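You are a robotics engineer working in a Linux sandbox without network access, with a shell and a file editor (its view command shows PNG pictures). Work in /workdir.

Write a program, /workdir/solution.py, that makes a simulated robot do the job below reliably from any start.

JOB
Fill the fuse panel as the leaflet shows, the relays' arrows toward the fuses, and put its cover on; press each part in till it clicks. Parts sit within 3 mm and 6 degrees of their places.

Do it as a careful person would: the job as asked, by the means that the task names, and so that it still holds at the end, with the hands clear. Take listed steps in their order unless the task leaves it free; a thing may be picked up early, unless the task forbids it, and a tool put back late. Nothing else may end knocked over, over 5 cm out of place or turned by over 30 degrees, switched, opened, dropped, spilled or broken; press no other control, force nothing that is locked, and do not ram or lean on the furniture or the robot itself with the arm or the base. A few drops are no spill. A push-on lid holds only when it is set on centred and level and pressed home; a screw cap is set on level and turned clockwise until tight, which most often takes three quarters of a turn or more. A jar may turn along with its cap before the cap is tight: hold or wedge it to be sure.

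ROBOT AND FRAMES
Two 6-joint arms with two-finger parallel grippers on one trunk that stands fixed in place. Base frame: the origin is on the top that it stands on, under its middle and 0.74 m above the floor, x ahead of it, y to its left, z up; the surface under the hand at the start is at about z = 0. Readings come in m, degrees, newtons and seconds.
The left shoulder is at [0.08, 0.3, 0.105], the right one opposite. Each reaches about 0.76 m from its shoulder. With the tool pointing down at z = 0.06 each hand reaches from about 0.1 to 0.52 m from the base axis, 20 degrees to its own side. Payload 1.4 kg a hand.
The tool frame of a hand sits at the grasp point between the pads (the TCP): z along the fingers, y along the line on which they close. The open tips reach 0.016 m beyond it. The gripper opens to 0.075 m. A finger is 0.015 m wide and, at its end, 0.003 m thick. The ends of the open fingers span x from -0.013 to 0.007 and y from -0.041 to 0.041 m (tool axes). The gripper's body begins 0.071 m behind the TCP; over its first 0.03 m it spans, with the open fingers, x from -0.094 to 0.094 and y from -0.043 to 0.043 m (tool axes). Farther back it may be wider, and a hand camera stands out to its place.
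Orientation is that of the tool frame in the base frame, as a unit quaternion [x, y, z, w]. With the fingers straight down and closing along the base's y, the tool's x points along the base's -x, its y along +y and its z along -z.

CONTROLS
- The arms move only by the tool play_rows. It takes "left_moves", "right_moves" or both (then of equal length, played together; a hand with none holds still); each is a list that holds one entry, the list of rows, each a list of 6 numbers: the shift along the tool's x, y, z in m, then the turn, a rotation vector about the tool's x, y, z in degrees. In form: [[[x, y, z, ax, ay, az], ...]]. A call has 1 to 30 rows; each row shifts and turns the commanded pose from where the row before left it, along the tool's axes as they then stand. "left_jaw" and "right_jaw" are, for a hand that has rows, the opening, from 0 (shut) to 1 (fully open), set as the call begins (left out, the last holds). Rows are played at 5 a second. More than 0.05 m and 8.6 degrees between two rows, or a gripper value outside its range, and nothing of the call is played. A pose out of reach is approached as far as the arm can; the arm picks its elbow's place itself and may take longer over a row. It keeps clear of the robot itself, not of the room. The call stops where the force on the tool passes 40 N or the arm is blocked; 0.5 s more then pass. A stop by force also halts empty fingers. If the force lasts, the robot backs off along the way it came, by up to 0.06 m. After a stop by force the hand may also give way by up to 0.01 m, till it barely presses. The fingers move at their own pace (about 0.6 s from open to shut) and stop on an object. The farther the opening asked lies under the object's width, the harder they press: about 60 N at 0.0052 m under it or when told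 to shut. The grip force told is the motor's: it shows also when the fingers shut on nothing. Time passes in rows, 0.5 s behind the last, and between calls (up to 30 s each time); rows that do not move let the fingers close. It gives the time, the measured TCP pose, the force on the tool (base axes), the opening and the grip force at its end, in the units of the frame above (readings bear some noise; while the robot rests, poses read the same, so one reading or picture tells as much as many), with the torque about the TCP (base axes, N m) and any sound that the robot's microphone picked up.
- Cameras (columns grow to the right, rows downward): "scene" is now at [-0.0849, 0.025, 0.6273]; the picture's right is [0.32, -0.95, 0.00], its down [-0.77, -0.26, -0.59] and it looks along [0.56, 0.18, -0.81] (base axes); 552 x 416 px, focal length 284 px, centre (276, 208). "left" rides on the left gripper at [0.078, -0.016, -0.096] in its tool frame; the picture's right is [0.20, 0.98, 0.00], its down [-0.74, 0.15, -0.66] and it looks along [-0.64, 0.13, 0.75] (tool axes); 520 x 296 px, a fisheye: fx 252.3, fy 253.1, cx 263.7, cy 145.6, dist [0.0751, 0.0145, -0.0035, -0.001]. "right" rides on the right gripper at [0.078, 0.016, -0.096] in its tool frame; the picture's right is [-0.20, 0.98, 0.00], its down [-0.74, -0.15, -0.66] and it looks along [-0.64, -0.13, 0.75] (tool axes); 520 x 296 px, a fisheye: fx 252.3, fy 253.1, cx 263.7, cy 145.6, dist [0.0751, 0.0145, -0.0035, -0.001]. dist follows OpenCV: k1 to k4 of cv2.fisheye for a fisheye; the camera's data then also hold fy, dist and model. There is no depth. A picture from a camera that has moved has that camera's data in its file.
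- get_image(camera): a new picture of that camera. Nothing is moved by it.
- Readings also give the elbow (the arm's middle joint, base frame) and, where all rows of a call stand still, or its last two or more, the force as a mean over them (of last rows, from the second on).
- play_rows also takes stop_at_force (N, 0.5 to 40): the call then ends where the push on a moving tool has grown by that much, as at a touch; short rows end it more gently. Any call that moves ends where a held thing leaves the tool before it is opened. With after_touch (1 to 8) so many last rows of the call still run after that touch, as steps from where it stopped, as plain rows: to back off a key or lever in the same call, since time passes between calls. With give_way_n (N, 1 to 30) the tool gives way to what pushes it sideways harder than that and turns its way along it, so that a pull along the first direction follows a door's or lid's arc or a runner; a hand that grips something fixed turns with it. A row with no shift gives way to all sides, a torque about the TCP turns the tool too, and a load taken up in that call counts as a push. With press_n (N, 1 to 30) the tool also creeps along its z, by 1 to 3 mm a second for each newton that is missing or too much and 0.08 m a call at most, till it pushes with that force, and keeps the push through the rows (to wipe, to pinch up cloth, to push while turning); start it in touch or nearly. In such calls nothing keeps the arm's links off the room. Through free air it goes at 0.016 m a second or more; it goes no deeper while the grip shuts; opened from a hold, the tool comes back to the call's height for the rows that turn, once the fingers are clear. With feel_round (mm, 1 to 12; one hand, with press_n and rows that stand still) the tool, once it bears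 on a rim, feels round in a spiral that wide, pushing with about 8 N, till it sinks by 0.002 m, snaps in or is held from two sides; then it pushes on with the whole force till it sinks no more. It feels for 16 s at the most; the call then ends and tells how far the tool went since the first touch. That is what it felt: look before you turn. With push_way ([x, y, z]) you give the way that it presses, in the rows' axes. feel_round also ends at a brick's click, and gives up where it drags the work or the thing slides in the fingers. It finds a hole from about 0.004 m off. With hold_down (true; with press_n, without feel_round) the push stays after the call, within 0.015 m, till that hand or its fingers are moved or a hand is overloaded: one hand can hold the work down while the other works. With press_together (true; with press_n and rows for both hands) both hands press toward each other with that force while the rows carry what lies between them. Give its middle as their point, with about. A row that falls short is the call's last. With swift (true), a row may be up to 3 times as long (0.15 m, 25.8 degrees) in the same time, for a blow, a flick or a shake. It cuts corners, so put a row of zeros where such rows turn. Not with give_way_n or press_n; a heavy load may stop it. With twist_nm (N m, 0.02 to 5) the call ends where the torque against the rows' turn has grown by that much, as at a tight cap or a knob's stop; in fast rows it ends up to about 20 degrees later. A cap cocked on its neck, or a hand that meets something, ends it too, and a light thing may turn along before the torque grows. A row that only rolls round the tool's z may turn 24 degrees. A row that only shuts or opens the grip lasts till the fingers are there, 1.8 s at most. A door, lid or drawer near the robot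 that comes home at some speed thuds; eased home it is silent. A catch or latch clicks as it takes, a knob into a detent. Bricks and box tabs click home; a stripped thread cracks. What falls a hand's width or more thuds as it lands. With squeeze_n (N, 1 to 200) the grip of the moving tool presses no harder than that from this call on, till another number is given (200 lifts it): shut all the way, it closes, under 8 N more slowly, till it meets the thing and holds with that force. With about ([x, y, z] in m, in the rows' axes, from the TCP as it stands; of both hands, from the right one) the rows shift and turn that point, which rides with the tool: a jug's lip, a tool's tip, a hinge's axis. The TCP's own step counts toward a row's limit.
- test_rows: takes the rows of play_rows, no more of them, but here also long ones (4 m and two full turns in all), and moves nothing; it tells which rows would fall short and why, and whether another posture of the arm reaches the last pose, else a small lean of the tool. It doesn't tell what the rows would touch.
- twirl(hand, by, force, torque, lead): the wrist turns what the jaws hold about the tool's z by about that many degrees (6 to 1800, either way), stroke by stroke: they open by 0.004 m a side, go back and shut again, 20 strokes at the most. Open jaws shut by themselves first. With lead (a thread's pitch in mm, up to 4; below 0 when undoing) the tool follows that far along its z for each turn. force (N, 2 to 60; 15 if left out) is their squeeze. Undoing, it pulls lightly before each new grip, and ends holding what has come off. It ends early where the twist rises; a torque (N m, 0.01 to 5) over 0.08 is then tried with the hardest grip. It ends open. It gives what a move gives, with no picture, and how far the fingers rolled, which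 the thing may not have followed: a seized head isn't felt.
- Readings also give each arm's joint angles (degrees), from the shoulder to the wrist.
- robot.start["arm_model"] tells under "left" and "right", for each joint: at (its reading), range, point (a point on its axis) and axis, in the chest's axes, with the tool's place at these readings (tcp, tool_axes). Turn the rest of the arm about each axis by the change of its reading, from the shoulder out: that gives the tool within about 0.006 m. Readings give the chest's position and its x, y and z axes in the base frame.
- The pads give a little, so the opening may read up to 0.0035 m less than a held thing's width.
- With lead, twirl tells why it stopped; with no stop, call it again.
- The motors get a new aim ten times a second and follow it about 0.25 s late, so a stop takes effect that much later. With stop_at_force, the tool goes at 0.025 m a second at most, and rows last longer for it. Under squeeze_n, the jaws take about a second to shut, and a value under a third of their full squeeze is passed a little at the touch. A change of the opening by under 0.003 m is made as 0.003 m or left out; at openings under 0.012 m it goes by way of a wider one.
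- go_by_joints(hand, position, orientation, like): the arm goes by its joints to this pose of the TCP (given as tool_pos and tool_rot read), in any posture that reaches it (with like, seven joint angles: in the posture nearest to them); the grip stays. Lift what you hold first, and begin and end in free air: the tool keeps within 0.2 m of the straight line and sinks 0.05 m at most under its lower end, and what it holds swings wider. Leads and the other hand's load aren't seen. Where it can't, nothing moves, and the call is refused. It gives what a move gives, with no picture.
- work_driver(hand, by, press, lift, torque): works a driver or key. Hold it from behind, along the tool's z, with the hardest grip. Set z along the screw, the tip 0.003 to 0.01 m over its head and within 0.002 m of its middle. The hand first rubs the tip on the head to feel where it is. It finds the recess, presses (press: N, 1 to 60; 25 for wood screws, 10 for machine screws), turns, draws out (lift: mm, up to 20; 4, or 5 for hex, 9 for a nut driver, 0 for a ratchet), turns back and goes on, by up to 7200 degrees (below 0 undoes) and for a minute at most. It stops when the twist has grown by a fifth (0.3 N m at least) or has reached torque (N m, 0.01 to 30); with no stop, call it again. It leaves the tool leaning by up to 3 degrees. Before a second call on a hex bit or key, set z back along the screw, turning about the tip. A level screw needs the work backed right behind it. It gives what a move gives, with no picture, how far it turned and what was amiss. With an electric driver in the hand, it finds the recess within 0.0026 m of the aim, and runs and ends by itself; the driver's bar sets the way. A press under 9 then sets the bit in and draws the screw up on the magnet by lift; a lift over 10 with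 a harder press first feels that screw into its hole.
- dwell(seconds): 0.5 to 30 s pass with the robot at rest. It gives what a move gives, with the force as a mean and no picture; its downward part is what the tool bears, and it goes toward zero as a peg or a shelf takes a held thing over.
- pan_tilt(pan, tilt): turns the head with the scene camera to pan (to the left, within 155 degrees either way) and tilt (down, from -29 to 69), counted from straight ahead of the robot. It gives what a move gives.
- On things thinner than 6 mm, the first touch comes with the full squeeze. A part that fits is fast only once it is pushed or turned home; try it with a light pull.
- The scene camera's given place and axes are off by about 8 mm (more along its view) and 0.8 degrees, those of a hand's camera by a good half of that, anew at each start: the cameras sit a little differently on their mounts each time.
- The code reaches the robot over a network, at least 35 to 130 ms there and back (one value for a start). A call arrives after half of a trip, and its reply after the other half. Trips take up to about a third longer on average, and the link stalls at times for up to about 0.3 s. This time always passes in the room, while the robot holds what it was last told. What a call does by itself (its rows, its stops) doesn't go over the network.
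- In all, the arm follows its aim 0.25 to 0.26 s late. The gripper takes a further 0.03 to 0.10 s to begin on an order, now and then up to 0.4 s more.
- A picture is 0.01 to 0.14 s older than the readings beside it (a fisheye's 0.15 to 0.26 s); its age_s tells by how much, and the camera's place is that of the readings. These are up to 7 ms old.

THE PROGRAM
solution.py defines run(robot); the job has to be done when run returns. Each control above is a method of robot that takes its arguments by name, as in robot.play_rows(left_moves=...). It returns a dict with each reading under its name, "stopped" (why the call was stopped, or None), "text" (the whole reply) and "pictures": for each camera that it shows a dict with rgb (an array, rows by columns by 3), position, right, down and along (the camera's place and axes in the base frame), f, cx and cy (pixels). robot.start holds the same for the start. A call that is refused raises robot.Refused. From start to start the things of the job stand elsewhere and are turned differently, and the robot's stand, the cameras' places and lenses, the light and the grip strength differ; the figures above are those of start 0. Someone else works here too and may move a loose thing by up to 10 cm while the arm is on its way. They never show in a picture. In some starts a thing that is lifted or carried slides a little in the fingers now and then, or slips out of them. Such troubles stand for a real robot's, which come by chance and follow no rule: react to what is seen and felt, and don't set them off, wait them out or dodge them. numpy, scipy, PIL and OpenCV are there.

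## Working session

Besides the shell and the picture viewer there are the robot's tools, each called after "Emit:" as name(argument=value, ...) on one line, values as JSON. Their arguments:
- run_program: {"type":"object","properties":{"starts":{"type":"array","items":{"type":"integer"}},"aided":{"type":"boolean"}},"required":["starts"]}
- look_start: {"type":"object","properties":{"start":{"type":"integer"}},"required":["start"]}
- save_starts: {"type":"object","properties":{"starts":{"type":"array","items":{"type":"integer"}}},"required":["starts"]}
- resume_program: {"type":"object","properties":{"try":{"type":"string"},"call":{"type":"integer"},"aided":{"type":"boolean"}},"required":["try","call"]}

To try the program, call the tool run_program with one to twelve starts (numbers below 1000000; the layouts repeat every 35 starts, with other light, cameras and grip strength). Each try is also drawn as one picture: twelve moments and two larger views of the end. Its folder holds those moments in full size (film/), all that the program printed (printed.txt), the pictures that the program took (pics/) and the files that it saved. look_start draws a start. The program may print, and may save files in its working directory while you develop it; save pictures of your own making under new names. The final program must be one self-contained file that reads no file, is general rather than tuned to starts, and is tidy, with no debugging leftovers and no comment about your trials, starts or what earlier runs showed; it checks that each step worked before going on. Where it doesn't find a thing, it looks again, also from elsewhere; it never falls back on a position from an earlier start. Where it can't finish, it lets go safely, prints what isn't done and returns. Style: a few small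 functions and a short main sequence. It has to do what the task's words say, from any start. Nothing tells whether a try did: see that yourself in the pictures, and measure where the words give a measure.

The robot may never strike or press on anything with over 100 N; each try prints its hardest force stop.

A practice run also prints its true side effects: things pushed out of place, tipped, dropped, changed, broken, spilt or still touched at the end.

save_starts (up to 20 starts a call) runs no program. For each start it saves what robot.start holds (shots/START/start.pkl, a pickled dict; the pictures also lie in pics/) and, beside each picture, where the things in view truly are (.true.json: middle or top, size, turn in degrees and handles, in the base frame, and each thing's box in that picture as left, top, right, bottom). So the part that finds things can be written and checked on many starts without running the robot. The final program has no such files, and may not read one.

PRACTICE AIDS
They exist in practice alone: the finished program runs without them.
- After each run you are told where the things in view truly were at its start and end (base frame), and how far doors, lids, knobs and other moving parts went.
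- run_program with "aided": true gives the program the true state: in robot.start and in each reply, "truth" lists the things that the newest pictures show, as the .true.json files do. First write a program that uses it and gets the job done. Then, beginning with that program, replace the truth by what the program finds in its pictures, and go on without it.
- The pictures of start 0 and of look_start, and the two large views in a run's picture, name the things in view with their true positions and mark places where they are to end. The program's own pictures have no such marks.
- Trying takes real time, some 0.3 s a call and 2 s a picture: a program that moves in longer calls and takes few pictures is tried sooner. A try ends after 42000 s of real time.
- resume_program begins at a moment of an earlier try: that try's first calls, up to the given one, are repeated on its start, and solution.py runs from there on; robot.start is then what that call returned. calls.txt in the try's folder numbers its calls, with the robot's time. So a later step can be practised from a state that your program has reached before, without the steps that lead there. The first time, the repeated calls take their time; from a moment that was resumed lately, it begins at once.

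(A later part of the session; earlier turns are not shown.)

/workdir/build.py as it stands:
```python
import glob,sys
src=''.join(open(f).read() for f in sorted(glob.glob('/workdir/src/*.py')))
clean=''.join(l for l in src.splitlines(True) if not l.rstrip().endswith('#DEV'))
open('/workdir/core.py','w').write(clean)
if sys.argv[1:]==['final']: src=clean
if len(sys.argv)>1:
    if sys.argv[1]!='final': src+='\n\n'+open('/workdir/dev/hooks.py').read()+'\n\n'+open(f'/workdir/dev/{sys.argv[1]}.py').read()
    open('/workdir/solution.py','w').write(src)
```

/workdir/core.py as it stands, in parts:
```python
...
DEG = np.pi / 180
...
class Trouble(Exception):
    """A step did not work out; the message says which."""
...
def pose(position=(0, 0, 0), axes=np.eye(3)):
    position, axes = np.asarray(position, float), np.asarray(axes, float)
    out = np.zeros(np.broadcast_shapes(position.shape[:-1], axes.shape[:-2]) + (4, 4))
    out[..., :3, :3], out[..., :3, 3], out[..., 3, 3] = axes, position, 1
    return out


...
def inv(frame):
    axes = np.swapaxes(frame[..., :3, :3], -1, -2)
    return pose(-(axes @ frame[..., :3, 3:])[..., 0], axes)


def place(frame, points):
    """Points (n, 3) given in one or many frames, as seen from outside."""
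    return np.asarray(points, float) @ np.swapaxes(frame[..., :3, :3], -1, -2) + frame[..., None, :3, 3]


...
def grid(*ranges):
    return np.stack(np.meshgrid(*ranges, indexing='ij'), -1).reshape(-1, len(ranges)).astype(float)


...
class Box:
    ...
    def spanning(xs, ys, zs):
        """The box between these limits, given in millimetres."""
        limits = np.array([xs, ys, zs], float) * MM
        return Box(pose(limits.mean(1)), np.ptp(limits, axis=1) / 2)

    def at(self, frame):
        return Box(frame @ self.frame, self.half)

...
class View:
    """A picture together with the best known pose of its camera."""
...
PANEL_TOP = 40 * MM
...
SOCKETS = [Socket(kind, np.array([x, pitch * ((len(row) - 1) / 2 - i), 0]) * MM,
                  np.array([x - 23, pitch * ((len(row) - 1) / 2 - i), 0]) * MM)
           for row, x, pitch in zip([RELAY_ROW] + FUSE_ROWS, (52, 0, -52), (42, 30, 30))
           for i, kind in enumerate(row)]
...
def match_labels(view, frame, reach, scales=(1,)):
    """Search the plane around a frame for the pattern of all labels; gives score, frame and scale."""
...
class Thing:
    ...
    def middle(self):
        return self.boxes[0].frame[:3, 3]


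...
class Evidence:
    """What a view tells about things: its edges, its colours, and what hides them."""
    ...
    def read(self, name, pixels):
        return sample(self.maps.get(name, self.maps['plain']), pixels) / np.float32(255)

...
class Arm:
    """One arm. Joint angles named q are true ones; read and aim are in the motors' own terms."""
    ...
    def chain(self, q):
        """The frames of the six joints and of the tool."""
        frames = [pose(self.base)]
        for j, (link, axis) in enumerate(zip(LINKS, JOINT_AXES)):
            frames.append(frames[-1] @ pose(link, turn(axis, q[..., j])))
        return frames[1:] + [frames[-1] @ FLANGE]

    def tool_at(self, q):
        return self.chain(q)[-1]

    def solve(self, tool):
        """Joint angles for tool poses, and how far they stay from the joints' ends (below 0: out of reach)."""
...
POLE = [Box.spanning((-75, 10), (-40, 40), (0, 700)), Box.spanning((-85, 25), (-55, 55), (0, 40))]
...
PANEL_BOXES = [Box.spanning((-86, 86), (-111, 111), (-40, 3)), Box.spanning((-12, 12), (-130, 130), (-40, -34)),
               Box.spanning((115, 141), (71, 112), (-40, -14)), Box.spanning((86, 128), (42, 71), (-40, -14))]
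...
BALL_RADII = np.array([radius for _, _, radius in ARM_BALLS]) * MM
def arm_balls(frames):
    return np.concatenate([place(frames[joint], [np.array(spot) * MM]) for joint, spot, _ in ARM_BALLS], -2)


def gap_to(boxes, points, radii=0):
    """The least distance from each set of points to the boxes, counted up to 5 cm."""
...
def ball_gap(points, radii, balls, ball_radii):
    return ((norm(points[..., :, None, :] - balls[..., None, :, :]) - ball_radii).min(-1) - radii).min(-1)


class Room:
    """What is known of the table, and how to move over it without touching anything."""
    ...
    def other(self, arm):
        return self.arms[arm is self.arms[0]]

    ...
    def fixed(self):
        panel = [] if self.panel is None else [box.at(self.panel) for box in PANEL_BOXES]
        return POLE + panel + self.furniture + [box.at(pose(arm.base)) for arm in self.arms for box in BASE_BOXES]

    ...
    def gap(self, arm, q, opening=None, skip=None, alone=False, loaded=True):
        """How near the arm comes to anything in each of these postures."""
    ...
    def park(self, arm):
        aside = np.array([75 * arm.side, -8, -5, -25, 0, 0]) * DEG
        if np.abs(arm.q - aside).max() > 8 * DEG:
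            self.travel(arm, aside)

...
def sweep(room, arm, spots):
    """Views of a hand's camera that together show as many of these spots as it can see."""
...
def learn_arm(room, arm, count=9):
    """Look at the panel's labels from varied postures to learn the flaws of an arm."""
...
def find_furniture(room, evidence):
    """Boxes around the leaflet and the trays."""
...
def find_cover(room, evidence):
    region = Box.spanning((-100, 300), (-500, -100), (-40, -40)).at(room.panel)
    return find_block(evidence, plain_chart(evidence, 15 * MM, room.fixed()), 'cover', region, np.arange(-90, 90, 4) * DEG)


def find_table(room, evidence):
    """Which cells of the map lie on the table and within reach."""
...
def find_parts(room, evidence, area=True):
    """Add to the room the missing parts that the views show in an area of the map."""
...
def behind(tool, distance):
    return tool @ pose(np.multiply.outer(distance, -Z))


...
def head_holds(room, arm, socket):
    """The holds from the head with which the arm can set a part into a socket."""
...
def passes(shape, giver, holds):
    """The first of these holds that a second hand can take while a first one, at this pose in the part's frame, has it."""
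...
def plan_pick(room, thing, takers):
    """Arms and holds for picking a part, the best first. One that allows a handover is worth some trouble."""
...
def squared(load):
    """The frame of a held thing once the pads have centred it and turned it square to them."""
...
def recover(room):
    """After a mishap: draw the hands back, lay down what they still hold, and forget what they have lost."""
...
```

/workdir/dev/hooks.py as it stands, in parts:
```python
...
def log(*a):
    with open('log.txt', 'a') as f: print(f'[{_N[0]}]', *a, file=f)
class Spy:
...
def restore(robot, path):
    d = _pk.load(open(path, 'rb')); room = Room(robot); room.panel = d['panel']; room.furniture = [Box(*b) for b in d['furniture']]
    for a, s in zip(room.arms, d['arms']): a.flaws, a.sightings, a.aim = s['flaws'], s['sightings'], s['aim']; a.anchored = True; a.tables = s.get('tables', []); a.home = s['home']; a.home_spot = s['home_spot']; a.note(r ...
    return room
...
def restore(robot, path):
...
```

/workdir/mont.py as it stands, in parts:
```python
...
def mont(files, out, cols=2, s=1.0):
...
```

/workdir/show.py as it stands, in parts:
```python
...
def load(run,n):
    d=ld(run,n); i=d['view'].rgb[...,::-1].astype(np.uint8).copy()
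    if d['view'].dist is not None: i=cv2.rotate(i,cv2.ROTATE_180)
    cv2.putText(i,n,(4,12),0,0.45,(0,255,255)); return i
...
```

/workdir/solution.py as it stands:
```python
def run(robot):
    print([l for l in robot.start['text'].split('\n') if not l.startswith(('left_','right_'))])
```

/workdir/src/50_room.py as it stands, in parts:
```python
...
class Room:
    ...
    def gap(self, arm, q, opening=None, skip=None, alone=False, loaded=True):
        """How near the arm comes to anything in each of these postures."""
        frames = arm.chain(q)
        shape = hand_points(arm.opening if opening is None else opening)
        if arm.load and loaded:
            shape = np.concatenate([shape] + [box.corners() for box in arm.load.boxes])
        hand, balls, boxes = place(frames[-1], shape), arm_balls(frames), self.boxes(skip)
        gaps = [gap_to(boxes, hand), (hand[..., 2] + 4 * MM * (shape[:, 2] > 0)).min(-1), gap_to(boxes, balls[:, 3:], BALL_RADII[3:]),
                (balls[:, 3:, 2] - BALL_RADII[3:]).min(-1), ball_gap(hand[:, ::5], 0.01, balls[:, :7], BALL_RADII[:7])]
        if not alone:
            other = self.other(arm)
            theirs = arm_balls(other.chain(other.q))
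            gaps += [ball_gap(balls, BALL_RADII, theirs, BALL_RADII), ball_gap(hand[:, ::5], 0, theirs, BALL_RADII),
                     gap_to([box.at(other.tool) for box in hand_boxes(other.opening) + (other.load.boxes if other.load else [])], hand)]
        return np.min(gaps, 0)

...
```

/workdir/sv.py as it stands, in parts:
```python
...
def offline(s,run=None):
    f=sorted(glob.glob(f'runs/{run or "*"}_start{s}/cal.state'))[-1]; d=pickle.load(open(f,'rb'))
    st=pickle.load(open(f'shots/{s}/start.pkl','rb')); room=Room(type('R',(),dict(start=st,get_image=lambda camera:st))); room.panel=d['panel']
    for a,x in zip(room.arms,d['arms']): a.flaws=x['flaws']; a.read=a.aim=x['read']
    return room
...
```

```bash
cd /workdir; cat dev/hooks.py; echo ------; cat sv.py; echo -----; cat t22.py; echo -----; cat t20.py; echo ----; cat ov.py; cat mont.py; echo; echo ---; cat dev/e1.py; sed -n '/def meeting/,/^def /p' dev/common.py
```

```text
# ======== development hooks
import pickle as _pk, time as _time, os as _os
np.set_printoptions(precision=2, suppress=True, linewidth=170)
_LOG = []
_N = [0]
def log(*a):
    with open('log.txt', 'a') as f: print(f'[{_N[0]}]', *a, file=f)
class Spy:
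    def __init__(s, r): s._r = r; s.start = r.start; s.Refused = r.Refused; s.truth = r.start.get('truth'); s.t = 0
    def __getattr__(s, n):
        f = getattr(s._r, n)
        def g(**k):
            d = f(**k); _N[0] += 1
            if d.get('truth'): s.truth = d['truth']
            s.t = d.get('time', s.t)
            odd = [l for l in d.get('text', '').split('\n') if l.strip() and not l.startswith(('time:', 'left_', 'right_', 'chest', 'head pan')) and 'joints allow' not in l]
            if n != 'get_image' and 'every row' not in d.get('text', '') and (odd or d.get('stopped')): log('TEXT', n, d.get('stopped') or '', *[__import__('re').sub(r'(\d+, )+', '', o)[:150] for o in odd])
            return d
        return g
def snap(name, arm, view=None):
    v = view or arm.look()
    _pk.dump(dict(view={**vars(v), 'rgb': v.rgb.astype(np.uint8)}, tool=arm.tool, eye=arm.eye, opening=arm.opening, q=arm.q, truth=arm.robot.truth, hand=arm.name), open(f'{name}.pkl', 'wb'))
    return v
def scene(name, robot):
    v = View(robot.get_image(camera='scene')['pictures']['scene'])
    _pk.dump(dict(view={**vars(v), 'rgb': v.rgb.astype(np.uint8)}, truth=robot.truth), open(f'{name}.pkl', 'wb'))
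    return v
def keep(room, name):
    _pk.dump(dict(panel=room.panel, furniture=[(b.frame, b.half) for b in room.furniture], arms=[dict(flaws=a.flaws, sightings=a.sightings, aim=a.aim, read=a.read, opening=a.opening, tables=a.tables, home=a.home, home_spot=a.home_spot) for a in room.arms]), open(f'{name}.state', 'wb')); log('kept', name)
def restore(robot, path):
    d = _pk.load(open(path, 'rb')); room = Room(robot); room.panel = d['panel']; room.furniture = [Box(*b) for b in d['furniture']]
    for a, s in zip(room.arms, d['arms']): a.flaws, a.sightings, a.aim = s['flaws'], s['sightings'], s['aim']; a.anchored = True; a.tables = s.get('tables', []); a.home = s['home']; a.home_spot = s['home_spot']; a.note(robot.start)
    return room
_send = Arm.send
def _logsend(a, aims, *r, **k):
    _send(a, aims, *r, **k)
    if np.abs(a.aim - a.read).max() > 3 * DEG: log('LEAN', a.name, len(aims), (a.aim - a.read) / DEG, a.read / DEG)
Arm.send = _logsend
def pack(v): return {**vars(v), 'rgb': v.rgb.astype(np.uint8), 'screens': [(b.frame, b.half) for b in getattr(v, 'screens', [])]}
def unpack(d):
    v = View.__new__(View); vars(v).update(d); v.screens = [Box(*b) for b in d.get('screens', [])]; return v
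def shot(name, ev, thing):
    v = ev.view; c = v.pixels(thing.middle); half, s = (60, 3) if thing.kind != 'cover' else (180, 1); x0, y0 = c - half
    im = cv2.warpAffine(((v.rgb / 255) ** 0.75 * 255).astype(np.uint8)[..., ::-1].copy(), np.array([[s, 0, -x0 * s], [0, s, -y0 * s]], float), (2 * half * s,) * 2, flags=cv2.INTER_CUBIC)
    for b in thing.boxes:
        for p in (v.pixels(place(b.frame, [p for p in grid(*[np.linspace(-1, 1, 7)] * 3) if (abs(p) == 1).sum() > 1] * b.half)) - [x0, y0]) * s: cv2.circle(im, tuple((p * 16).astype(int)), 10, (255, 0, 255), -1, cv2.LINE_AA, 4)
    cv2.putText(im, f'{_N[0]} {name}', (2, 14), 0, 0.5, (255, 255, 0)); cv2.imwrite(f's{_N[0]:04d}_{name}.jpg', im)
    _pk.dump(dict(view=pack(v), kind=thing.kind, frame=thing.frame), open(f's{_N[0]:04d}_{name}.pkl', 'wb'))
def keep(room, name):
    th = lambda t: t and (t.kind, t.frame)
    _pk.dump(dict(panel=room.panel, table=room.table, furniture=[(b.frame, b.half) for b in room.furniture], loose=[th(t) for t in room.loose], seated={SOCKETS.index(k): th(t) for k, t in room.seated.items()}, setbacks=room.setbacks, lost=room.lost, random=room.random,
        arms=[dict(flaws=a.flaws, sightings=a.sightings, aim=a.aim, read=a.read, anchored=a.anchored, tables=a.tables, home=a.home, home_spot=a.home_spot, load=th(a.load)) for a in room.arms]), open(f'{name}.state', 'wb')); log('kept', name)
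def restore(robot, path):
    d = _pk.load(open(path, 'rb')); room = Room(robot); room.panel = d['panel']; room.furniture = [Box(*b) for b in d['furniture']]
    room.table, room.loose, room.seated = d.get('table'), [Thing(*t) for t in d.get('loose', [])], {SOCKETS[k]: Thing(*t) for k, t in d.get('seated', {}).items()}
    room.setbacks, room.lost, room.random = d.get('setbacks', []), d.get('lost'), d.get('random', room.random)
    for a, s in zip(room.arms, d['arms']):
        a.flaws, a.sightings, a.aim, a.anchored, a.tables, a.home, a.home_spot = s['flaws'], s['sightings'], s['aim'], s.get('anchored', True), s['tables'], s['home'], s['home_spot']
        a.load = s.get('load') and Thing(*s['load']); a.note(robot.start)
    return room
------
from core import *
import pickle,glob,time
from mont import mont
np.set_printoptions(precision=1,suppress=True,linewidth=170)
def unpack(d):
    v = View.__new__(View); vars(v).update(d); v.screens = [Box(*b) for b in d.get('screens', [])]; return v
def survey(s):
    d=pickle.load(open(sorted(glob.glob(f'runs/*_start{s}/survey.pk'))[-1],'rb')); d['views']=[unpack(v) for v in d['views']]; d['scenes']=[unpack(v) for v in d['scenes']]; return d
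def bgr(v): return v.rgb[...,::-1].clip(0,255).astype(np.uint8).copy()
import sys; sys.path.insert(0,'dev')
def offline(s,run=None):
    f=sorted(glob.glob(f'runs/{run or "*"}_start{s}/cal.state'))[-1]; d=pickle.load(open(f,'rb'))
    st=pickle.load(open(f'shots/{s}/start.pkl','rb')); room=Room(type('R',(),dict(start=st,get_image=lambda camera:st))); room.panel=d['panel']
    for a,x in zip(room.arms,d['arms']): a.flaws=x['flaws']; a.read=a.aim=x['read']
    return room
COL = {'twenty': 'yellow', 'thirty': 'green', 'forty': 'orange', 'fifty': 'red', 'sixty': 'blue', 'grey': 'grey', 'white': 'white'}
-----
from sv import *
import sys
for s in map(int,sys.argv[1:]):
    room=offline(s,'023'); f=pickle.load(open(f'found{s}.pk','rb')); room.furniture=[Box(*b) for b in f['furn']]; room.table=f['table']; room.loose=[Thing(k,F) for k,F,_ in f['things']]; o=[]; t=time.time()
    for so in SOCKETS:
        c=[x for x in room.loose if x.kind==so.kind]
        if not c: continue
        th=min(c,key=lambda x:abs(x.middle[1])); takers={a:head_holds(room,a,so) for a in room.arms}; pl=plan_pick(room,th,takers); tag=''.join(str(min(9,len(takers[a]))) for a in room.arms)
        if pl:
            a,h=pl[0]; a.load=Thing(th.kind,inv(h.frame)); a.opening=h.width; room.loose.remove(th); p=passes(th.shape,inv(squared(a.load)),takers[room.other(a)]); g=room.gap(a,a.solve(th.frame@h.frame)[0][None],h.opening,th,True,False)[0]
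            n=len(plan_meeting(room,a,p)) if p else len(plan_lay(room,a,room.other(a))); a.load=None
            o.append(f"{tag}{a.name[0]}{'xyz'[closing_axis(h.frame)]}{'P' if p else 'L'}{'' if n>3 else '!%d'%n}"+(f'g{g*1000:.0f}' if g<.004 else ''))
        else: o.append(f'{tag}NONE{(th.middle*1000).astype(int)}'); room.loose.remove(th)
        room.seated[so]=Thing(so.kind,seats(room,so)[0])
    print(s,*o,'t%.0f'%(time.time()-t))
-----
from sv import *
from t2 import truth
import sys
ALL=RELAY_ROW+sum(FUSE_ROWS,[])
for s in map(int,sys.argv[1:]):
    d=survey(s); room=offline(s); t=time.time(); ev=[Evidence(v,[b.at(room.panel) for b in PANEL_BOXES]) for v in d['views']]
    room.furniture=find_furniture(room,ev); cov=find_cover(room,ev); room.loose=[cov]; room.table=find_table(room,ev)
    ev=[Evidence(v,room.fixed()) for v in d['views']]
    t1=time.time(); find_parts(room,ev); parts=room.loose[1:]; [setattr(p,'dbg',(p.score,p.likeness)) for p in parts]; T=[x for x in truth(s) if x['name'].split()[0] in COL]; errs=[]; odd=[]; used=set()
    for p in parts:
        c=place(p.frame,[[0,0,p.shape.length/2]])[0]; k=int(np.argmin([norm(c[:2]-x['centre'][:2]) for x in T])); x=T[k]; e=(c-x['centre'])*1000; dy=wrap(heading(p.frame[:3,2])-x['yaw']*DEG)/DEG
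        if norm(e[:2])<20: used.add(k)
        if norm(e[:2])<9 and abs(e[2])<3 and (abs(dy)<8 or p.likeness>1.1) and p.kind==COL[x['name'].split()[0]]: errs.append([*e[:2],dy,*p.dbg])
        else: odd.append(f"{p.kind} {(c*1000).astype(int)} r{p.dbg[0]:.0f} q{p.dbg[1]:.2f}"+(f" e{e} yaw{dy:.0f} z{p.frame[2,2]:.0f}" if norm(e[:2])<20 else ' none'))
    errs=np.array(errs); print(s,'good',len(errs),'minr %.2f q %.2f'%(errs[:,3].min(),errs[:,4].min()),'t %.0f %.0f'%(t1-t,time.time()-t1))
    print('   ',*odd[:5],*[('MISSED',x['name'][:8],x['centre'][:2]) for k,x in enumerate(T) if k not in used][:4],sep=' | ')
    pickle.dump(dict(table=room.table,furn=[(b.frame,b.half) for b in room.furniture],things=[(p.kind,p.frame,getattr(p,'dbg',None)) for p in [cov]+parts]),open(f'found{s}.pk','wb'))
----
from show import *
from core import *
def draw(v,boxes,centre,half=45,s=4,gamma=0.7,cols=None,lines=()):
    c=v.pixels(np.asarray(centre,float)); x0,y0=c-half
    M=np.array([[s,0,-x0*s],[0,s,-y0*s]],float)
    im=cv2.warpAffine(((np.clip(v.rgb,0,255)/255)**gamma*255).astype(np.uint8)[...,::-1].copy(),M,(2*half*s,2*half*s),flags=cv2.INTER_CUBIC)
    for n,b in enumerate(boxes):
        P=(v.pixels(b.corners())-[x0,y0])*s
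        for i in range(8):
            for k in (1,2,4):
                if not i&k: cv2.line(im,tuple((P[i]*16).astype(int)),tuple((P[i|k]*16).astype(int)),(cols[n] if cols else (0,255,255)),1,cv2.LINE_AA,4)
    return cv2.rotate(im,cv2.ROTATE_180) if v.dist is not None else im
import sys, cv2, numpy as np
def mont(files, out, cols=2, s=1.0):
    ims=[cv2.imread(f) if isinstance(f,str) else f for f in files]
    ims=[cv2.resize(i,None,fx=s,fy=s,interpolation=cv2.INTER_CUBIC) for i in ims]
    h=max(i.shape[0] for i in ims); w=max(i.shape[1] for i in ims)
    rows=(len(ims)+cols-1)//cols
    M=np.zeros((rows*h,cols*w,3),np.uint8)
    for k,i in enumerate(ims):
        M[k//cols*h:k//cols*h+i.shape[0],k%cols*w:k%cols*w+i.shape[1]]=i
    cv2.imwrite(out,M)
if __name__=='__main__':
    mont(sys.argv[4:],sys.argv[1],int(sys.argv[2]),float(sys.argv[3]))

---
def run(robot):
    robot = Spy(robot); room = Room(robot); L, R = room.arms; truth = {}
    def note():
        for t in robot.truth or []: truth[t['name'], tuple(t['centre'])] = t
    note()
    for a in room.arms: room.park(a)
    robot.pan_tilt(pan=0, tilt=48); robot.dwell(seconds=0.5); v = View(robot.get_image(camera='scene')['pictures']['scene']); scenes = [pack(v)]; note()
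    sc, P, _ = match_labels(v, pose([0.33, 0, PANEL_TOP]), np.array([0.16, 0.32]), np.arange(-12, 13, 2) * DEG)
    room.panel = P; log(sc, P[:3, 3])
    room.furniture += [Box.spanning((200, 400), (-100, 350), (-42, 260)).at(P), Box.spanning((120, 450), (-450, -100), (-42, 40)).at(P)]
    views = []; close = []
    for a in room.arms:
        learn_arm(room, a); log(a.name, len(a.sightings), a.flaws[:6] / DEG, a.eye[:3, 3] * 1000, a.flaws[24:] * 1000, room.panel[:3, 3] * 1000, heading(room.panel[:3, 0]) / DEG, robot.t)
        if a is L: room.park(a)
    spots = place(room.panel, grid(np.arange(-0.32, 0.32, 0.025), np.arange(-0.55, 0.56, 0.025), [-0.03]))
    spots = spots[gap_to(room.boxes()[:3] + room.boxes()[4:], spots[:, None]) > 0]
    for a in (R, L):
        new = sweep(room, a, spots[spots[:, 1] * a.side > -0.01]); views += new; log('views', len(new), robot.t); note()
        for t in list(truth.values()):
            c = np.array(t['centre'])
            odd = ('amp' in t['name'] or 'relay' in t['name']) and abs(t['centre'][2] - (0.014 if 'relay' in t['name'] else 0.005)) > 0.0011
            if odd and c[1] * a.side > 0 or 'cover' in t['name'] and a is R:
                if not odd: c[2] = 0.05
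                Q = room.viewpoints(a, c, (0.13, 0.19) if odd else (0.19, 0.27), 9000)[:1200]; Q = Q[room.gap(a, Q, 0.06) > 0.02]
                if not len(Q): continue
                Q = Q[room.sharpness(a, Q, c + grid((-0.012, 0.012), (-0.012, 0.012), [0]), 0.06).min(1) > 0.6]
                d = unit((a.tool_at(Q) @ a.eye)[:, :3, 3] - c)
                for w in ([0, 0, 1], [0, 1, 1], [0, -1, 1]):
                    if any(room.reach(a, q, 0.06, 0.015) for q in Q[np.argsort(-d @ unit(w))[:4]]): close.append((t, pack(room.look(a))))
        room.park(a)
    keep(room, 'cal'); _pk.dump(dict(views=[pack(v) for v in views], close=close, scenes=scenes, rough=P, panel=room.panel, truth=list(truth.values())), open('survey.pk', 'wb'))
def meeting(room, g, t, G, T):
    rots = Rotation.random(3000, random_state=1).as_matrix(); best = []
    for pos in grid((0.13, 0.17, 0.22), (-0.08, 0, 0.08), (0.07, 0.1, 0.14)):
        F = pose(pos, rots); q1, r1 = g.solve(F @ G); q2, r2 = t.solve(F @ T); q3, r3 = t.solve(F @ T @ pose([0, 0, -0.05])); q4, r4 = g.solve(F @ G @ pose([0, 0, -0.05]))
        r = np.min([r1, r2, r3, r4], 0); ok = np.flatnonzero(r > 10 * DEG)
        if not len(ok): continue
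        gap = np.min([room.gap(g, q1[ok], 0.04, alone=True), room.gap(t, q2[ok], 0.04, alone=True), ball_gap(arm_balls(g.chain(q1[ok])), BALL_RADII, arm_balls(t.chain(q2[ok])), BALL_RADII)], 0)
        best += [(min(r[i], 25 * DEG) - pos[2] * 3 - pos[0], F[i]) for i in ok[gap > 0.025]]
    return max(best, key=lambda b: b[0])[1]
```

View /workdir/start0/pics/000_scene.png

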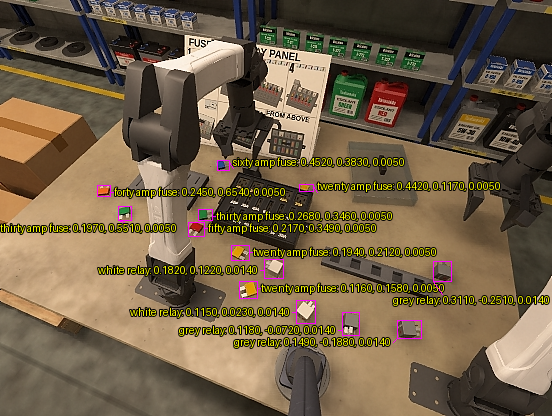

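```bash
cd /workdir; python3 build.py; cat > t23.py <<'E'
from sv import *
s=3
room=offline(s,'023'); f=pickle.load(open(f'found{s}.pk','rb')); room.furniture=[Box(*b) for b in f['furn']]; room.table=f['table']; room.loose=[Thing(k,F) for k,F,_ in f['things']]
print(room.panel[:3,3])
for so in SOCKETS[::4]:
    c=[x for x in room.loose if x.kind==so.kind]
    th=min(c,key=lambda x:abs(x.middle[1])); takers={a:head_holds(room,a,so) for a in room.arms}; pl=plan_pick(room,th,takers)
    giver,h=pl[0]; giver.load=Thing(th.kind,inv(h.frame)); giver.opening=h.width; room.loose.remove(th); hold=passes(th.shape,inv(squared(giver.load)),takers[room.other(giver)])
    if not hold: giver.load=None; continue
    taker, count = room.other(giver), 30000
    parts = pose(room.random.uniform((0.1, -0.13, 0.07), (0.32, 0.13, 0.19), (count, 3)), Rotation.random(count, room.random).as_matrix())
    spare = np.full(count, 25 * DEG)
    for arm, frame, distance in [(giver, inv(giver.load.frame), 0), (taker, hold.frame, 0), (giver, inv(giver.load.frame), 0.05), (taker, hold.frame, 0.05)]:
        spare = np.minimum(spare, arm.solve(parts @ behind(frame, distance))[1])
        parts, spare = parts[spare > 8 * DEG], spare[spare > 8 * DEG]; print(len(parts),end=' ')
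    mine, theirs = giver.solve(parts @ inv(giver.load.frame))[0], taker.solve(parts @ hold.frame)[0]
    G=np.array([room.gap(giver, mine, 0.04, alone=True), room.gap(taker, theirs, 0.04, alone=True),
                   room.gap(taker, taker.solve(parts @ behind(hold.frame, 0.05))[0], 0.04, alone=True),
                   ball_gap(arm_balls(giver.chain(mine)), BALL_RADII, arm_balls(taker.chain(theirs)), BALL_RADII)])
    print(np.percentile(G*1000,[10,50,90,100],axis=1).T.tolist(),(G.min(0)>0.025).sum())
    giver.load=None
E
python3 t23.py
```

```text
[0.3 0.  0. ]
2668 104 45 22 [[-19.997903382011536, -2.932843550825348, 6.1647678832867845, 8.731710310563829], [-21.81233088066779, -8.063176523786561, 5.651653026752257, 9.486683671843188], [-24.644665210969805, -15.085674279544506, 3.426455062655999, 9.999873476062293], [131.30982163101675, 131.3098216310168, 131.30982163101692, 131.30982163101697]] 0
2922 232 118 76 [[-14.240230934896605, 4.810142030903464, 9.718659943126816, 9.999971701774136], [-21.54593408325089, -5.311237345077737, 8.209808014346676, 9.997362405418041], [-25.483534639393216, -10.89578185411455, 2.7607095070739387, 8.884089167872977], [101.39618202918582, 101.39618202918591, 101.396182029186, 101.39618202918606]] 0
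3227 333 194 158 [[-10.890316308366252, 4.016605062711329, 9.455343926824323, 9.999372184574362], [-27.26164630450255, 2.341950762171183, 9.81560319875901, 9.999963495449016], [-53.23568769205474, -4.46423965638451, 9.289025645235155, 9.983197661800169], [136.82672780785026, 136.82672780785038, 136.82672780785046, 136.8267278078506]] 0
3204 189 101 72 [[-14.781369078941553, 4.641865312085422, 9.850615858715532, 9.995694424869638], [0.4286989409790173, 8.477024420987876, 9.915305014354107, 9.994954104420694], [-4.712696690607261, 7.37958682739287, 9.911377494901119, 9.999079371427799], [136.67263867695675, 136.67263867695686, 136.67263867695695, 136.67263867695704]] 0
3220 205 119 95 [[-9.875080285695454, 5.544550254779623, 9.598626293099144, 9.998232707377873], [-9.91221600904496, 5.967539401409261, 9.783380022664701, 9.99669327921071], [-23.206204114201523, 0.9832108191460687, 9.653114884204362, 9.989244697392763], [135.62016717172648, 135.62016717172656, 135.62016717172665, 135.62016717172676]] 0
```

```bash
cd /workdir; sed -i 's/gap_to(boxes, balls\[:, 3:\], BALL_RADII\[3:\]),/gap_to(boxes, balls[:, 5:], BALL_RADII[5:]),/; s/(balls\[:, 3:, 2\] - BALL_RADII\[3:\]).min(-1)/(balls[:, 5:, 2] - BALL_RADII[5:]).min(-1)/' src/50_room.py; python3 build.py; python3 t23.py | cut -c1-30,300-; python3 t22.py 0 3 7 9 & python3 t22.py 12 17 19 20; wait
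```

```text
[0.3 0.  0. ]
2776 188 102 52 [[-17.14912013
2966 234 130 79 [[-1.882144524
3107 201 110 80 [[4.1376045264
3207 180 111 85 [[1.9316407782
3147 181 118 89 [[-3.227428068
0 90ryP 90ryP 90rxP 90ryP 90lyL 90lyL 90lzL 92lyL 94lyL 96lyP 90ryP 90lzL 90lzL 94ryP 98lyL 99lyP t24
3 83rxP 64ryP 66lyL 46rxP 29rxP 98lyP 99ryP 99lyP 99lyP 99lyP 89lyPg2 99lyP 99lyP 99lyP 99lyP 99lyP 99lyPg3 t27
7 19lyP 09rzL 09rzL 09rxL 09rxL 69NONE[ 432 -116   14] 49lyP 29lyP 09lyP 09lyP 09lyP 99lzL 89lyPg2 49lyP 09lyP 09lyP 09lyP t13
9 19rxL 09rxL 09ryL 09rxL 09rzL 49lyP 49lyP 09ryL 09lyP 09ryL 09lyP 99lyP 89lyP 29lyP 09lyP 09lyP 09lyP t13
12 90rxP 90rxP 90rxP 90ryL 92lxP 90lzLg1 90lyL 90lzL 94ryP 96lyL 98lyPg3 90lyL 90lzL 92lyL 94lyL 98lyP 99lyL t25
17 90rxP 90ryP 90rxP 90rxP 91ryP 90lyL 90lyL 90ryP 92lyLg1 94lyL 96lyP 90lyL 90lyL 90lyL 94lyL 98lyL 99lyP t30
19 48ryP 39rzL 39ryP 09ryL 09ryL 99lyP 99lyP 99ryLg4 89lyP 29lzL 09lyP 99lyP 99ryP 99lyP 69lyP 29lyP 29lyP t21
20 90ryP 91lxL 92ryPg3 64ryP 65ryP 94lzLg1 96lyL 98ryP 98lyP 99lyP 99lyP 94lyL 99lyL 99lyP 99lyPg2 99lyL 99lxP!0 t28
```

```bash
cd /workdir; tail -3 runs/023_start3/calls.txt | cut -c1-200; ls runs/023_start3; tail -3 runs/023_start3/log.txt; ls runs/024_start23; du -sh runs; df -h . | tail -1
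```

```text
186 322.1 s get_image
187 322.3 s test_rows
188 326.3 s play_rows
cal.state
calls.txt
film
film.png
log.txt
pics
printed.txt
solution.py
survey.pk
[138] views 14 241.1
[186] views 15 322.0
[188] kept cal
calls.txt
film
film.png
printed.txt
solution.py
1019M	runs
/dev/vda        252G  2.7G   79G   4% /
```

```bash
cd /workdir; cat > src/90_main.py <<'E'


# ---------------------------------------------------------------- the job

def find_panel(room):
    """Find the panel roughly with the head's camera."""
    for arm in room.arms:
        room.park(arm)
    for pan, tilt in ((0, 48), (15, 45), (-15, 45), (0, 58), (0, 38)):
        room.robot.pan_tilt(pan=pan, tilt=tilt)
        room.robot.dwell(seconds=0.5)
        view = View(room.robot.get_image(camera='scene')['pictures']['scene'])
        score, frame, _ = match_labels(view, pose([0.33, 0, PANEL_TOP]), (160, 320))
        log('panel', score, frame[:3, 3] * 1000)  #DEV
        if score > 5:
            return frame
    raise Trouble('the panel is not to be seen')


def survey(room):
    """Learn the arms' flaws at the panel, then map the table with the hands' cameras."""
    room.panel = find_panel(room)
    # Until they are seen, the leaflet and the cover get a wide berth.
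    room.furniture = [Box.spanning((200, 400), (-100, 350), (-42, 260)).at(room.panel),
                      Box.spanning((120, 450), (-450, -100), (-42, 40)).at(room.panel)]
    for arm in room.arms:
        learn_arm(room, arm)
    spots = place(room.panel, grid(np.arange(-0.32, 0.32, 0.025), np.arange(-0.55, 0.56, 0.025), [-0.03]))
    spots = spots[gap_to(POLE + [PANEL_BOXES[0].at(room.panel), room.furniture[0]], spots[:, None]) > 0]
    views = [view for arm in room.arms[::-1] for view in sweep(room, arm, spots[spots[:, 1] * arm.side > -0.01])]
    room.furniture = []
    evidence = [Evidence(view, room.fixed()) for view in views]
    room.furniture = find_furniture(room, evidence)
    room.loose = [cover for cover in [find_cover(room, evidence)] if cover]
    room.table = find_table(room, evidence)
    evidence.clear()
    find_parts(room, [Evidence(view, room.fixed()) for view in views])
    log('found', *[thing.kind for thing in room.loose])  #DEV


def persist(room, step, socket, tries=14):
    """Repeat a step, clearing up after each mishap, until its part is seated."""
    mishap = False
    for _ in range(tries):
        try:
            if mishap:
                recover(room)
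            mishap = False
            step(room, socket)
        except Trouble as trouble:
            log('TROUBLE', trouble, room.robot.t)  #DEV
            room.setbacks.append(room.lost)
            mishap = True
        if socket in room.seated:
            return
    raise Trouble(f'the {socket.kind} part would not go into its place')
E
cat >> dev/hooks.py <<'E'
def keep(room, name):
    th = lambda t: t and (t.kind, t.frame); S = SOCKETS + [globals().get('LID')]
    _pk.dump(dict(t=room.robot.t, pos=room.arms[0].robot.last, panel=room.panel, table=room.table, furniture=[(b.frame, b.half) for b in room.furniture], loose=[th(t) for t in room.loose], seated={S.index(k): th(t) for k, t in room.seated.items()}, setbacks=room.setbacks, lost=room.lost, random=room.random,
        arms=[dict(flaws=a.flaws, sightings=a.sightings, aim=a.aim, read=a.read, anchored=a.anchored, tables=a.tables, home=a.home, home_spot=a.home_spot, load=th(a.load)) for a in room.arms]), open(f'{name}.state', 'wb')); log('kept', name, 't', room.robot.t)
    _os.makedirs('/workdir/states', exist_ok=True); __import__('shutil').copy(f'{name}.state', '/workdir/states/' + key(room.robot.last))
def key(d): return '%.1f_%.3f_%.3f' % (d['time'], d['left_tool_pos'][0], d['right_tool_pos'][0])
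E
python3 - <<'E'
import re
s=open('/workdir/dev/hooks.py').read()
# drop the older keep/restore copies
a=s.index('def keep(room, name):'); b=s.index('_send = Arm.send'); s=s[:a]+s[b:]
a=s.index('def keep(room, name):'); b=s.index('def restore(robot, path):'); s=s[:a]+s[b:]
s=s.replace("s.t = d.get('time', s.t)","s.t = d.get('time', s.t); s.last = {k: d[k] for k in ('time', 'left_tool_pos', 'right_tool_pos')} if 'left_tool_pos' in d else s.last")
s=s.replace("s.t = 0\n","s.t = r.start['time']; s.last = None\n")
s=s.replace("{SOCKETS[k]: Thing(*t)","{(SOCKETS + [globals().get('LID')])[k]: Thing(*t)")
s=s.replace("pos=room.arms[0].robot.last, ","")
open('/workdir/dev/hooks.py','w').write(s)
E
cat > dev/d1.py <<'E'
def run(robot):
    import glob, json
    cfg = json.load(open('/workdir/dev/cfg.json')); start = robot.start; robot = Spy(robot)
    if start['time'] == 0:
        room = Room(robot); survey(room); keep(room, 'k')
    else:
        name = '/workdir/states/' + key(start)
        if not _os.path.exists(name):
            t0 = start['time']; c = [(abs(float(f.split('/')[-1].split('_')[0]) - t0) + 1000 * abs(float(f.split('_')[-2]) - start['left_tool_pos'][0]) + 1000 * abs(float(f.split('_')[-1]) - start['right_tool_pos'][0]), f) for f in glob.glob('/workdir/states/*')]
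            name = min(c)[1]; log('nearest state', min(c))
        room = restore(robot, name)
    done = 0
    try:
        for i, socket in enumerate(SOCKETS):
            if socket in room.seated or i in cfg.get('skip', []): continue
            if done >= cfg['n']: break
            log('=== socket', i, socket.kind, 'cpu', int(_time.process_time())); persist(room, fill, socket, cfg.get('tries', 14)); done += 1; keep(room, f'k{i}')
        if cfg.get('cover'): log('=== cover'); persist(room, cover_up, LID, cfg.get('tries', 14))
    except Trouble as t: log('GAVE UP', t)
    log('END', len(room.seated), robot.t, 'cpu', int(_time.process_time()))
E
cat > mkstate.py <<'E'
from sv import *
import os
os.makedirs('states',exist_ok=True)
for s in (0,3,7,9,12,17,19,20,27,31,32):
    d=pickle.load(open(f'runs/023_start{s}/cal.state','rb')); f=pickle.load(open(f'found{s}.pk','rb'))
    d.update(furniture=f['furn'],table=f['table'],loose=[(k,F) for k,F,_ in f['things']])
    room=offline(s,'023'); t=float(open(f'runs/023_start{s}/calls.txt').read().split('\n')[-2].split()[1])
    p=[(a.tool_at(a.read)[:3,3]-a.flaws[24:])[0] for a in room.arms]
    pickle.dump(d,open('states/%.1f_%.3f_%.3f'%(t,*p),'wb'))
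E
python3 mkstate.py; ls states; echo '{"n":1,"tries":3}' > dev/cfg.json; python3 build.py d1; cat dev/hooks.py | grep -c def
```

```text
250.3_0.139_0.143
264.8_0.144_0.144
297.5_0.144_0.145
305.8_0.139_0.154
306.0_0.145_0.136
307.5_0.145_0.143
308.1_0.149_0.140
319.8_0.148_0.147
322.5_0.148_0.139
326.3_0.143_0.147
328.8_0.137_0.148
13
```

Emit:
resume_program(try="023_start3", call=188)

```text
start 3: the program ran to its end; ended at 528 s after 95 calls; force stops 0; side effects: none; picture: runs/025_start3/film.png
truly, at the start (base frame, m): fifty amp fuse middle [0.477, 0.153, 0.005], turned 30.0 degrees; thirty amp fuse middle [0.545, 0.377, 0.005], turned -72.0 degrees; twenty amp fuse middle [0.427, 0.284, 0.005], turned -90.0 degrees; sixty amp fuse middle [0.47, 0.373, 0.005], turned 84.0 degrees; forty amp fuse middle [0.234, 0.184, 0.005], turned -134.0 degrees; thirty amp fuse middle [0.367, 0.133, 0.005], turned -170.0 degrees; sixty amp fuse middle [0.184, -0.088, 0.005], turned -21.0 degrees; fifty amp fuse middle [0.391, 0.455, 0.005], turned 164.0 degrees; twenty amp fuse middle [0.455, 0.21, 0.005], turned 88.0 degrees; forty amp fuse middle [0.202, 0.021, 0.005], turned -86.0 degrees; thirty amp fuse middle [0.115, 0.018, 0.005], turned -164.0 degrees; grey relay middle [0.159, -0.207, 0.014], turned -145.0 degrees; white relay middle [0.117, -0.045, 0.014], turned 45.0 degrees; grey relay middle [0.395, -0.384, 0.014], turned -80.0 degrees; grey relay middle [0.439, -0.142, 0.014], turned 155.0 degrees; white relay middle [0.299, -0.462, 0.014], turned -13.0 degrees
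truly, at the end (base frame, m): fifty amp fuse middle [0.477, 0.153, 0.005], turned 30.0 degrees; thirty amp fuse middle [0.545, 0.377, 0.005], turned -72.0 degrees; twenty amp fuse middle [0.427, 0.284, 0.005], turned -90.0 degrees; sixty amp fuse middle [0.47, 0.373, 0.005], turned 84.0 degrees; forty amp fuse middle [0.234, 0.184, 0.005], turned -134.0 degrees; thirty amp fuse middle [0.367, 0.133, 0.005], turned -170.0 degrees; sixty amp fuse middle [0.184, -0.088, 0.005], turned -21.0 degrees; fifty amp fuse middle [0.391, 0.455, 0.005], turned 164.0 degrees; twenty amp fuse middle [0.455, 0.21, 0.005], turned 88.0 degrees; forty amp fuse middle [0.202, 0.021, 0.005], turned -86.0 degrees; thirty amp fuse middle [0.115, 0.018, 0.005], turned -164.0 degrees; grey relay middle [0.159, -0.207, 0.014], turned -145.0 degrees; white relay middle [0.117, -0.045, 0.014], turned 45.0 degrees; grey relay middle [0.395, -0.384, 0.014], turned -80.0 degrees; grey relay middle [0.382, 0.084, 0.042], turned -90.0 degrees; white relay middle [0.299, -0.462, 0.014], turned -13.0 degrees
```

```bash
cd /workdir; cat runs/025_start3/log.txt; rm -f v/a.png; python3 mont.py v/a.png 4 1 runs/025_start3/s0*.jpg; ls runs/025_start3/s0*.jpg
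```

```text
[0] nearest state (0.9000000000000119, '/workdir/states/326.3_0.143_0.147')
[2] === socket 0 grey cpu 0
[11] inspected ('grey', array([ 446.68, -145.33,   12.33]), array([ 0.  , -1.  ,  0.03]), 0.86) 344.0
[14] pre grey right 0 tilt 13 open 44.0 q 0.99
[20] down [ 2.45 -0.86 -0.7 ]
[27] offered [-0.84 -0.61  1.59 -3.13 -2.04  1.44] 1.34 lean 10 [183.4   18.72  61.15]
[40] load [-0.1   0.43  0.61  0.65 -0.43  0.34] 1.19
[43] load [-0.15  0.04  0.4   0.37  4.19  0.06] 1.07
[51] offset [0. 0. 0.] at [  0.43   0.19 -12.42  -0.15   0.34  -0.14]
[52] TEXT play_rows  the left tool went since the first touch: [-0.-0.0.0001]
[53] pressed False [ 2.55 -4.4  -7.64 -1.32 -0.79  1.41] 432.0
[55] again False [ 1.89 -1.13 -6.99 -0.02 -2.97  1.38] 435.1
[57] load [-0.81  0.29 -0.47 -0.64  1.5  -0.45] 1.01
[65] offset [0. 0. 0.] at [  3.33  -2.17 -14.23  -0.07   0.33   0.39]
[66] TEXT play_rows  the left tool went since the first touch: [-0.-0.0.0]
[67] pressed False [ 2.85 -6.41 -8.05 -0.71 -1.62  1.86] 464.2
[69] again False [ 2.62 -3.36 -7.92  0.56 -4.03  1.7 ] 467.3
[71] load [-0.62  0.04  0.61  0.04  1.07 -0.3 ] 0.95
[79] offset [0. 0. 0.] at [  5.15   0.04 -14.21  -0.28   0.18   0.32]
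[80] TEXT play_rows  the left tool went since the first touch: [-0.-0.0.0]
[81] pressed False [  6.97  -4.5  -13.83  -1.43  -0.93   0.69] 495.6
[83] load [-0.24 -0.28  0.56 -0.86  1.76 -0.46] 1.05
[89] offset [0. 0. 0.] at [ -0.66   1.41 -13.62  -0.25   0.2    0.03]
[90] TEXT play_rows  the left tool went since the first touch: [-0.-0.-0.0037]
[91] pressed False [ 0.23 -3.15  0.54 -0.92 -1.62 -1.2 ] 522.1
[92] TEXT play_rows  heard: snap
[93] again True [-2.35 -0.07  4.89  0.07 -4.02 -1.5 ] 525.2
[95] kept k0 t 528.4
[95] END 1 528.4 cpu 20
runs/025_start3/s0014_pre.jpg
runs/025_start3/s0027_part.jpg
runs/025_start3/s0032_part.jpg
runs/025_start3/s0040_part.jpg
runs/025_start3/s0043_part.jpg
runs/025_start3/s0057_part.jpg
runs/025_start3/s0071_part.jpg
runs/025_start3/s0083_part.jpg
```

View /workdir/v/a.png

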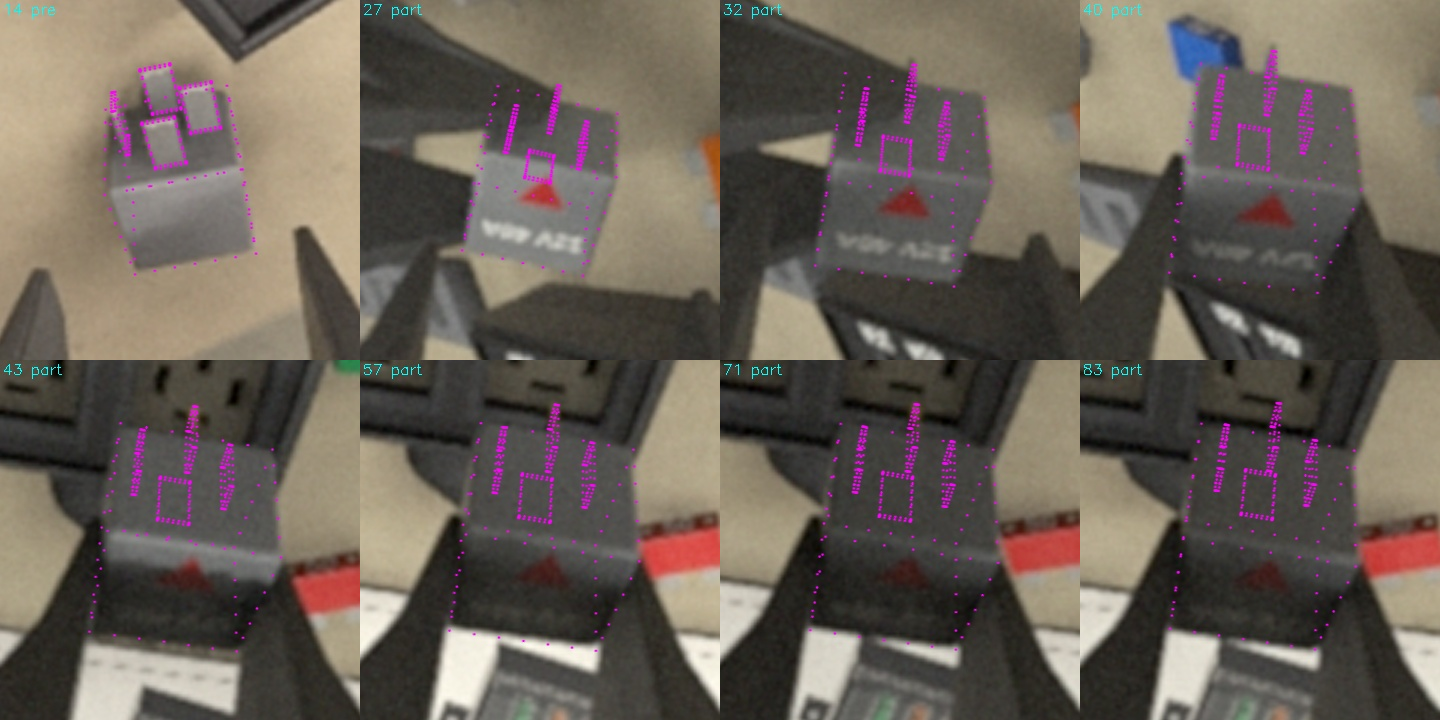

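```bash
cd /workdir; ls runs/025_start3/pics | head -30; rm -f v/a.png; python3 - <<'E'
import glob
from mont import mont
f=sorted(glob.glob('runs/025_start3/pics/*left.png')); print(f)
mont(f[4:8],'v/a.png',2,1.4)
E
```

```text
224_left.json
224_left.png
225_right.json
225_right.png
228_right.json
228_right.png
232_right.json
232_right.png
235_right.json
235_right.png
239_right.json
239_right.png
253_left.json
253_left.png
258_left.json
258_left.png
267_left.json
267_left.png
270_left.json
270_left.png
272_left.json
272_left.png
285_left.json
285_left.png
287_left.json
287_left.png
300_left.json
300_left.png
302_left.json
302_left.png
['runs/025_start3/pics/224_left.png', 'runs/025_start3/pics/253_left.png', 'runs/025_start3/pics/258_left.png', 'runs/025_start3/pics/267_left.png', 'runs/025_start3/pics/270_left.png', 'runs/025_start3/pics/272_left.png', 'runs/025_start3/pics/285_left.png', 'runs/025_start3/pics/287_left.png', 'runs/025_start3/pics/300_left.png', 'runs/025_start3/pics/302_left.png', 'runs/025_start3/pics/313_left.png', 'runs/025_start3/pics/315_left.png']
```

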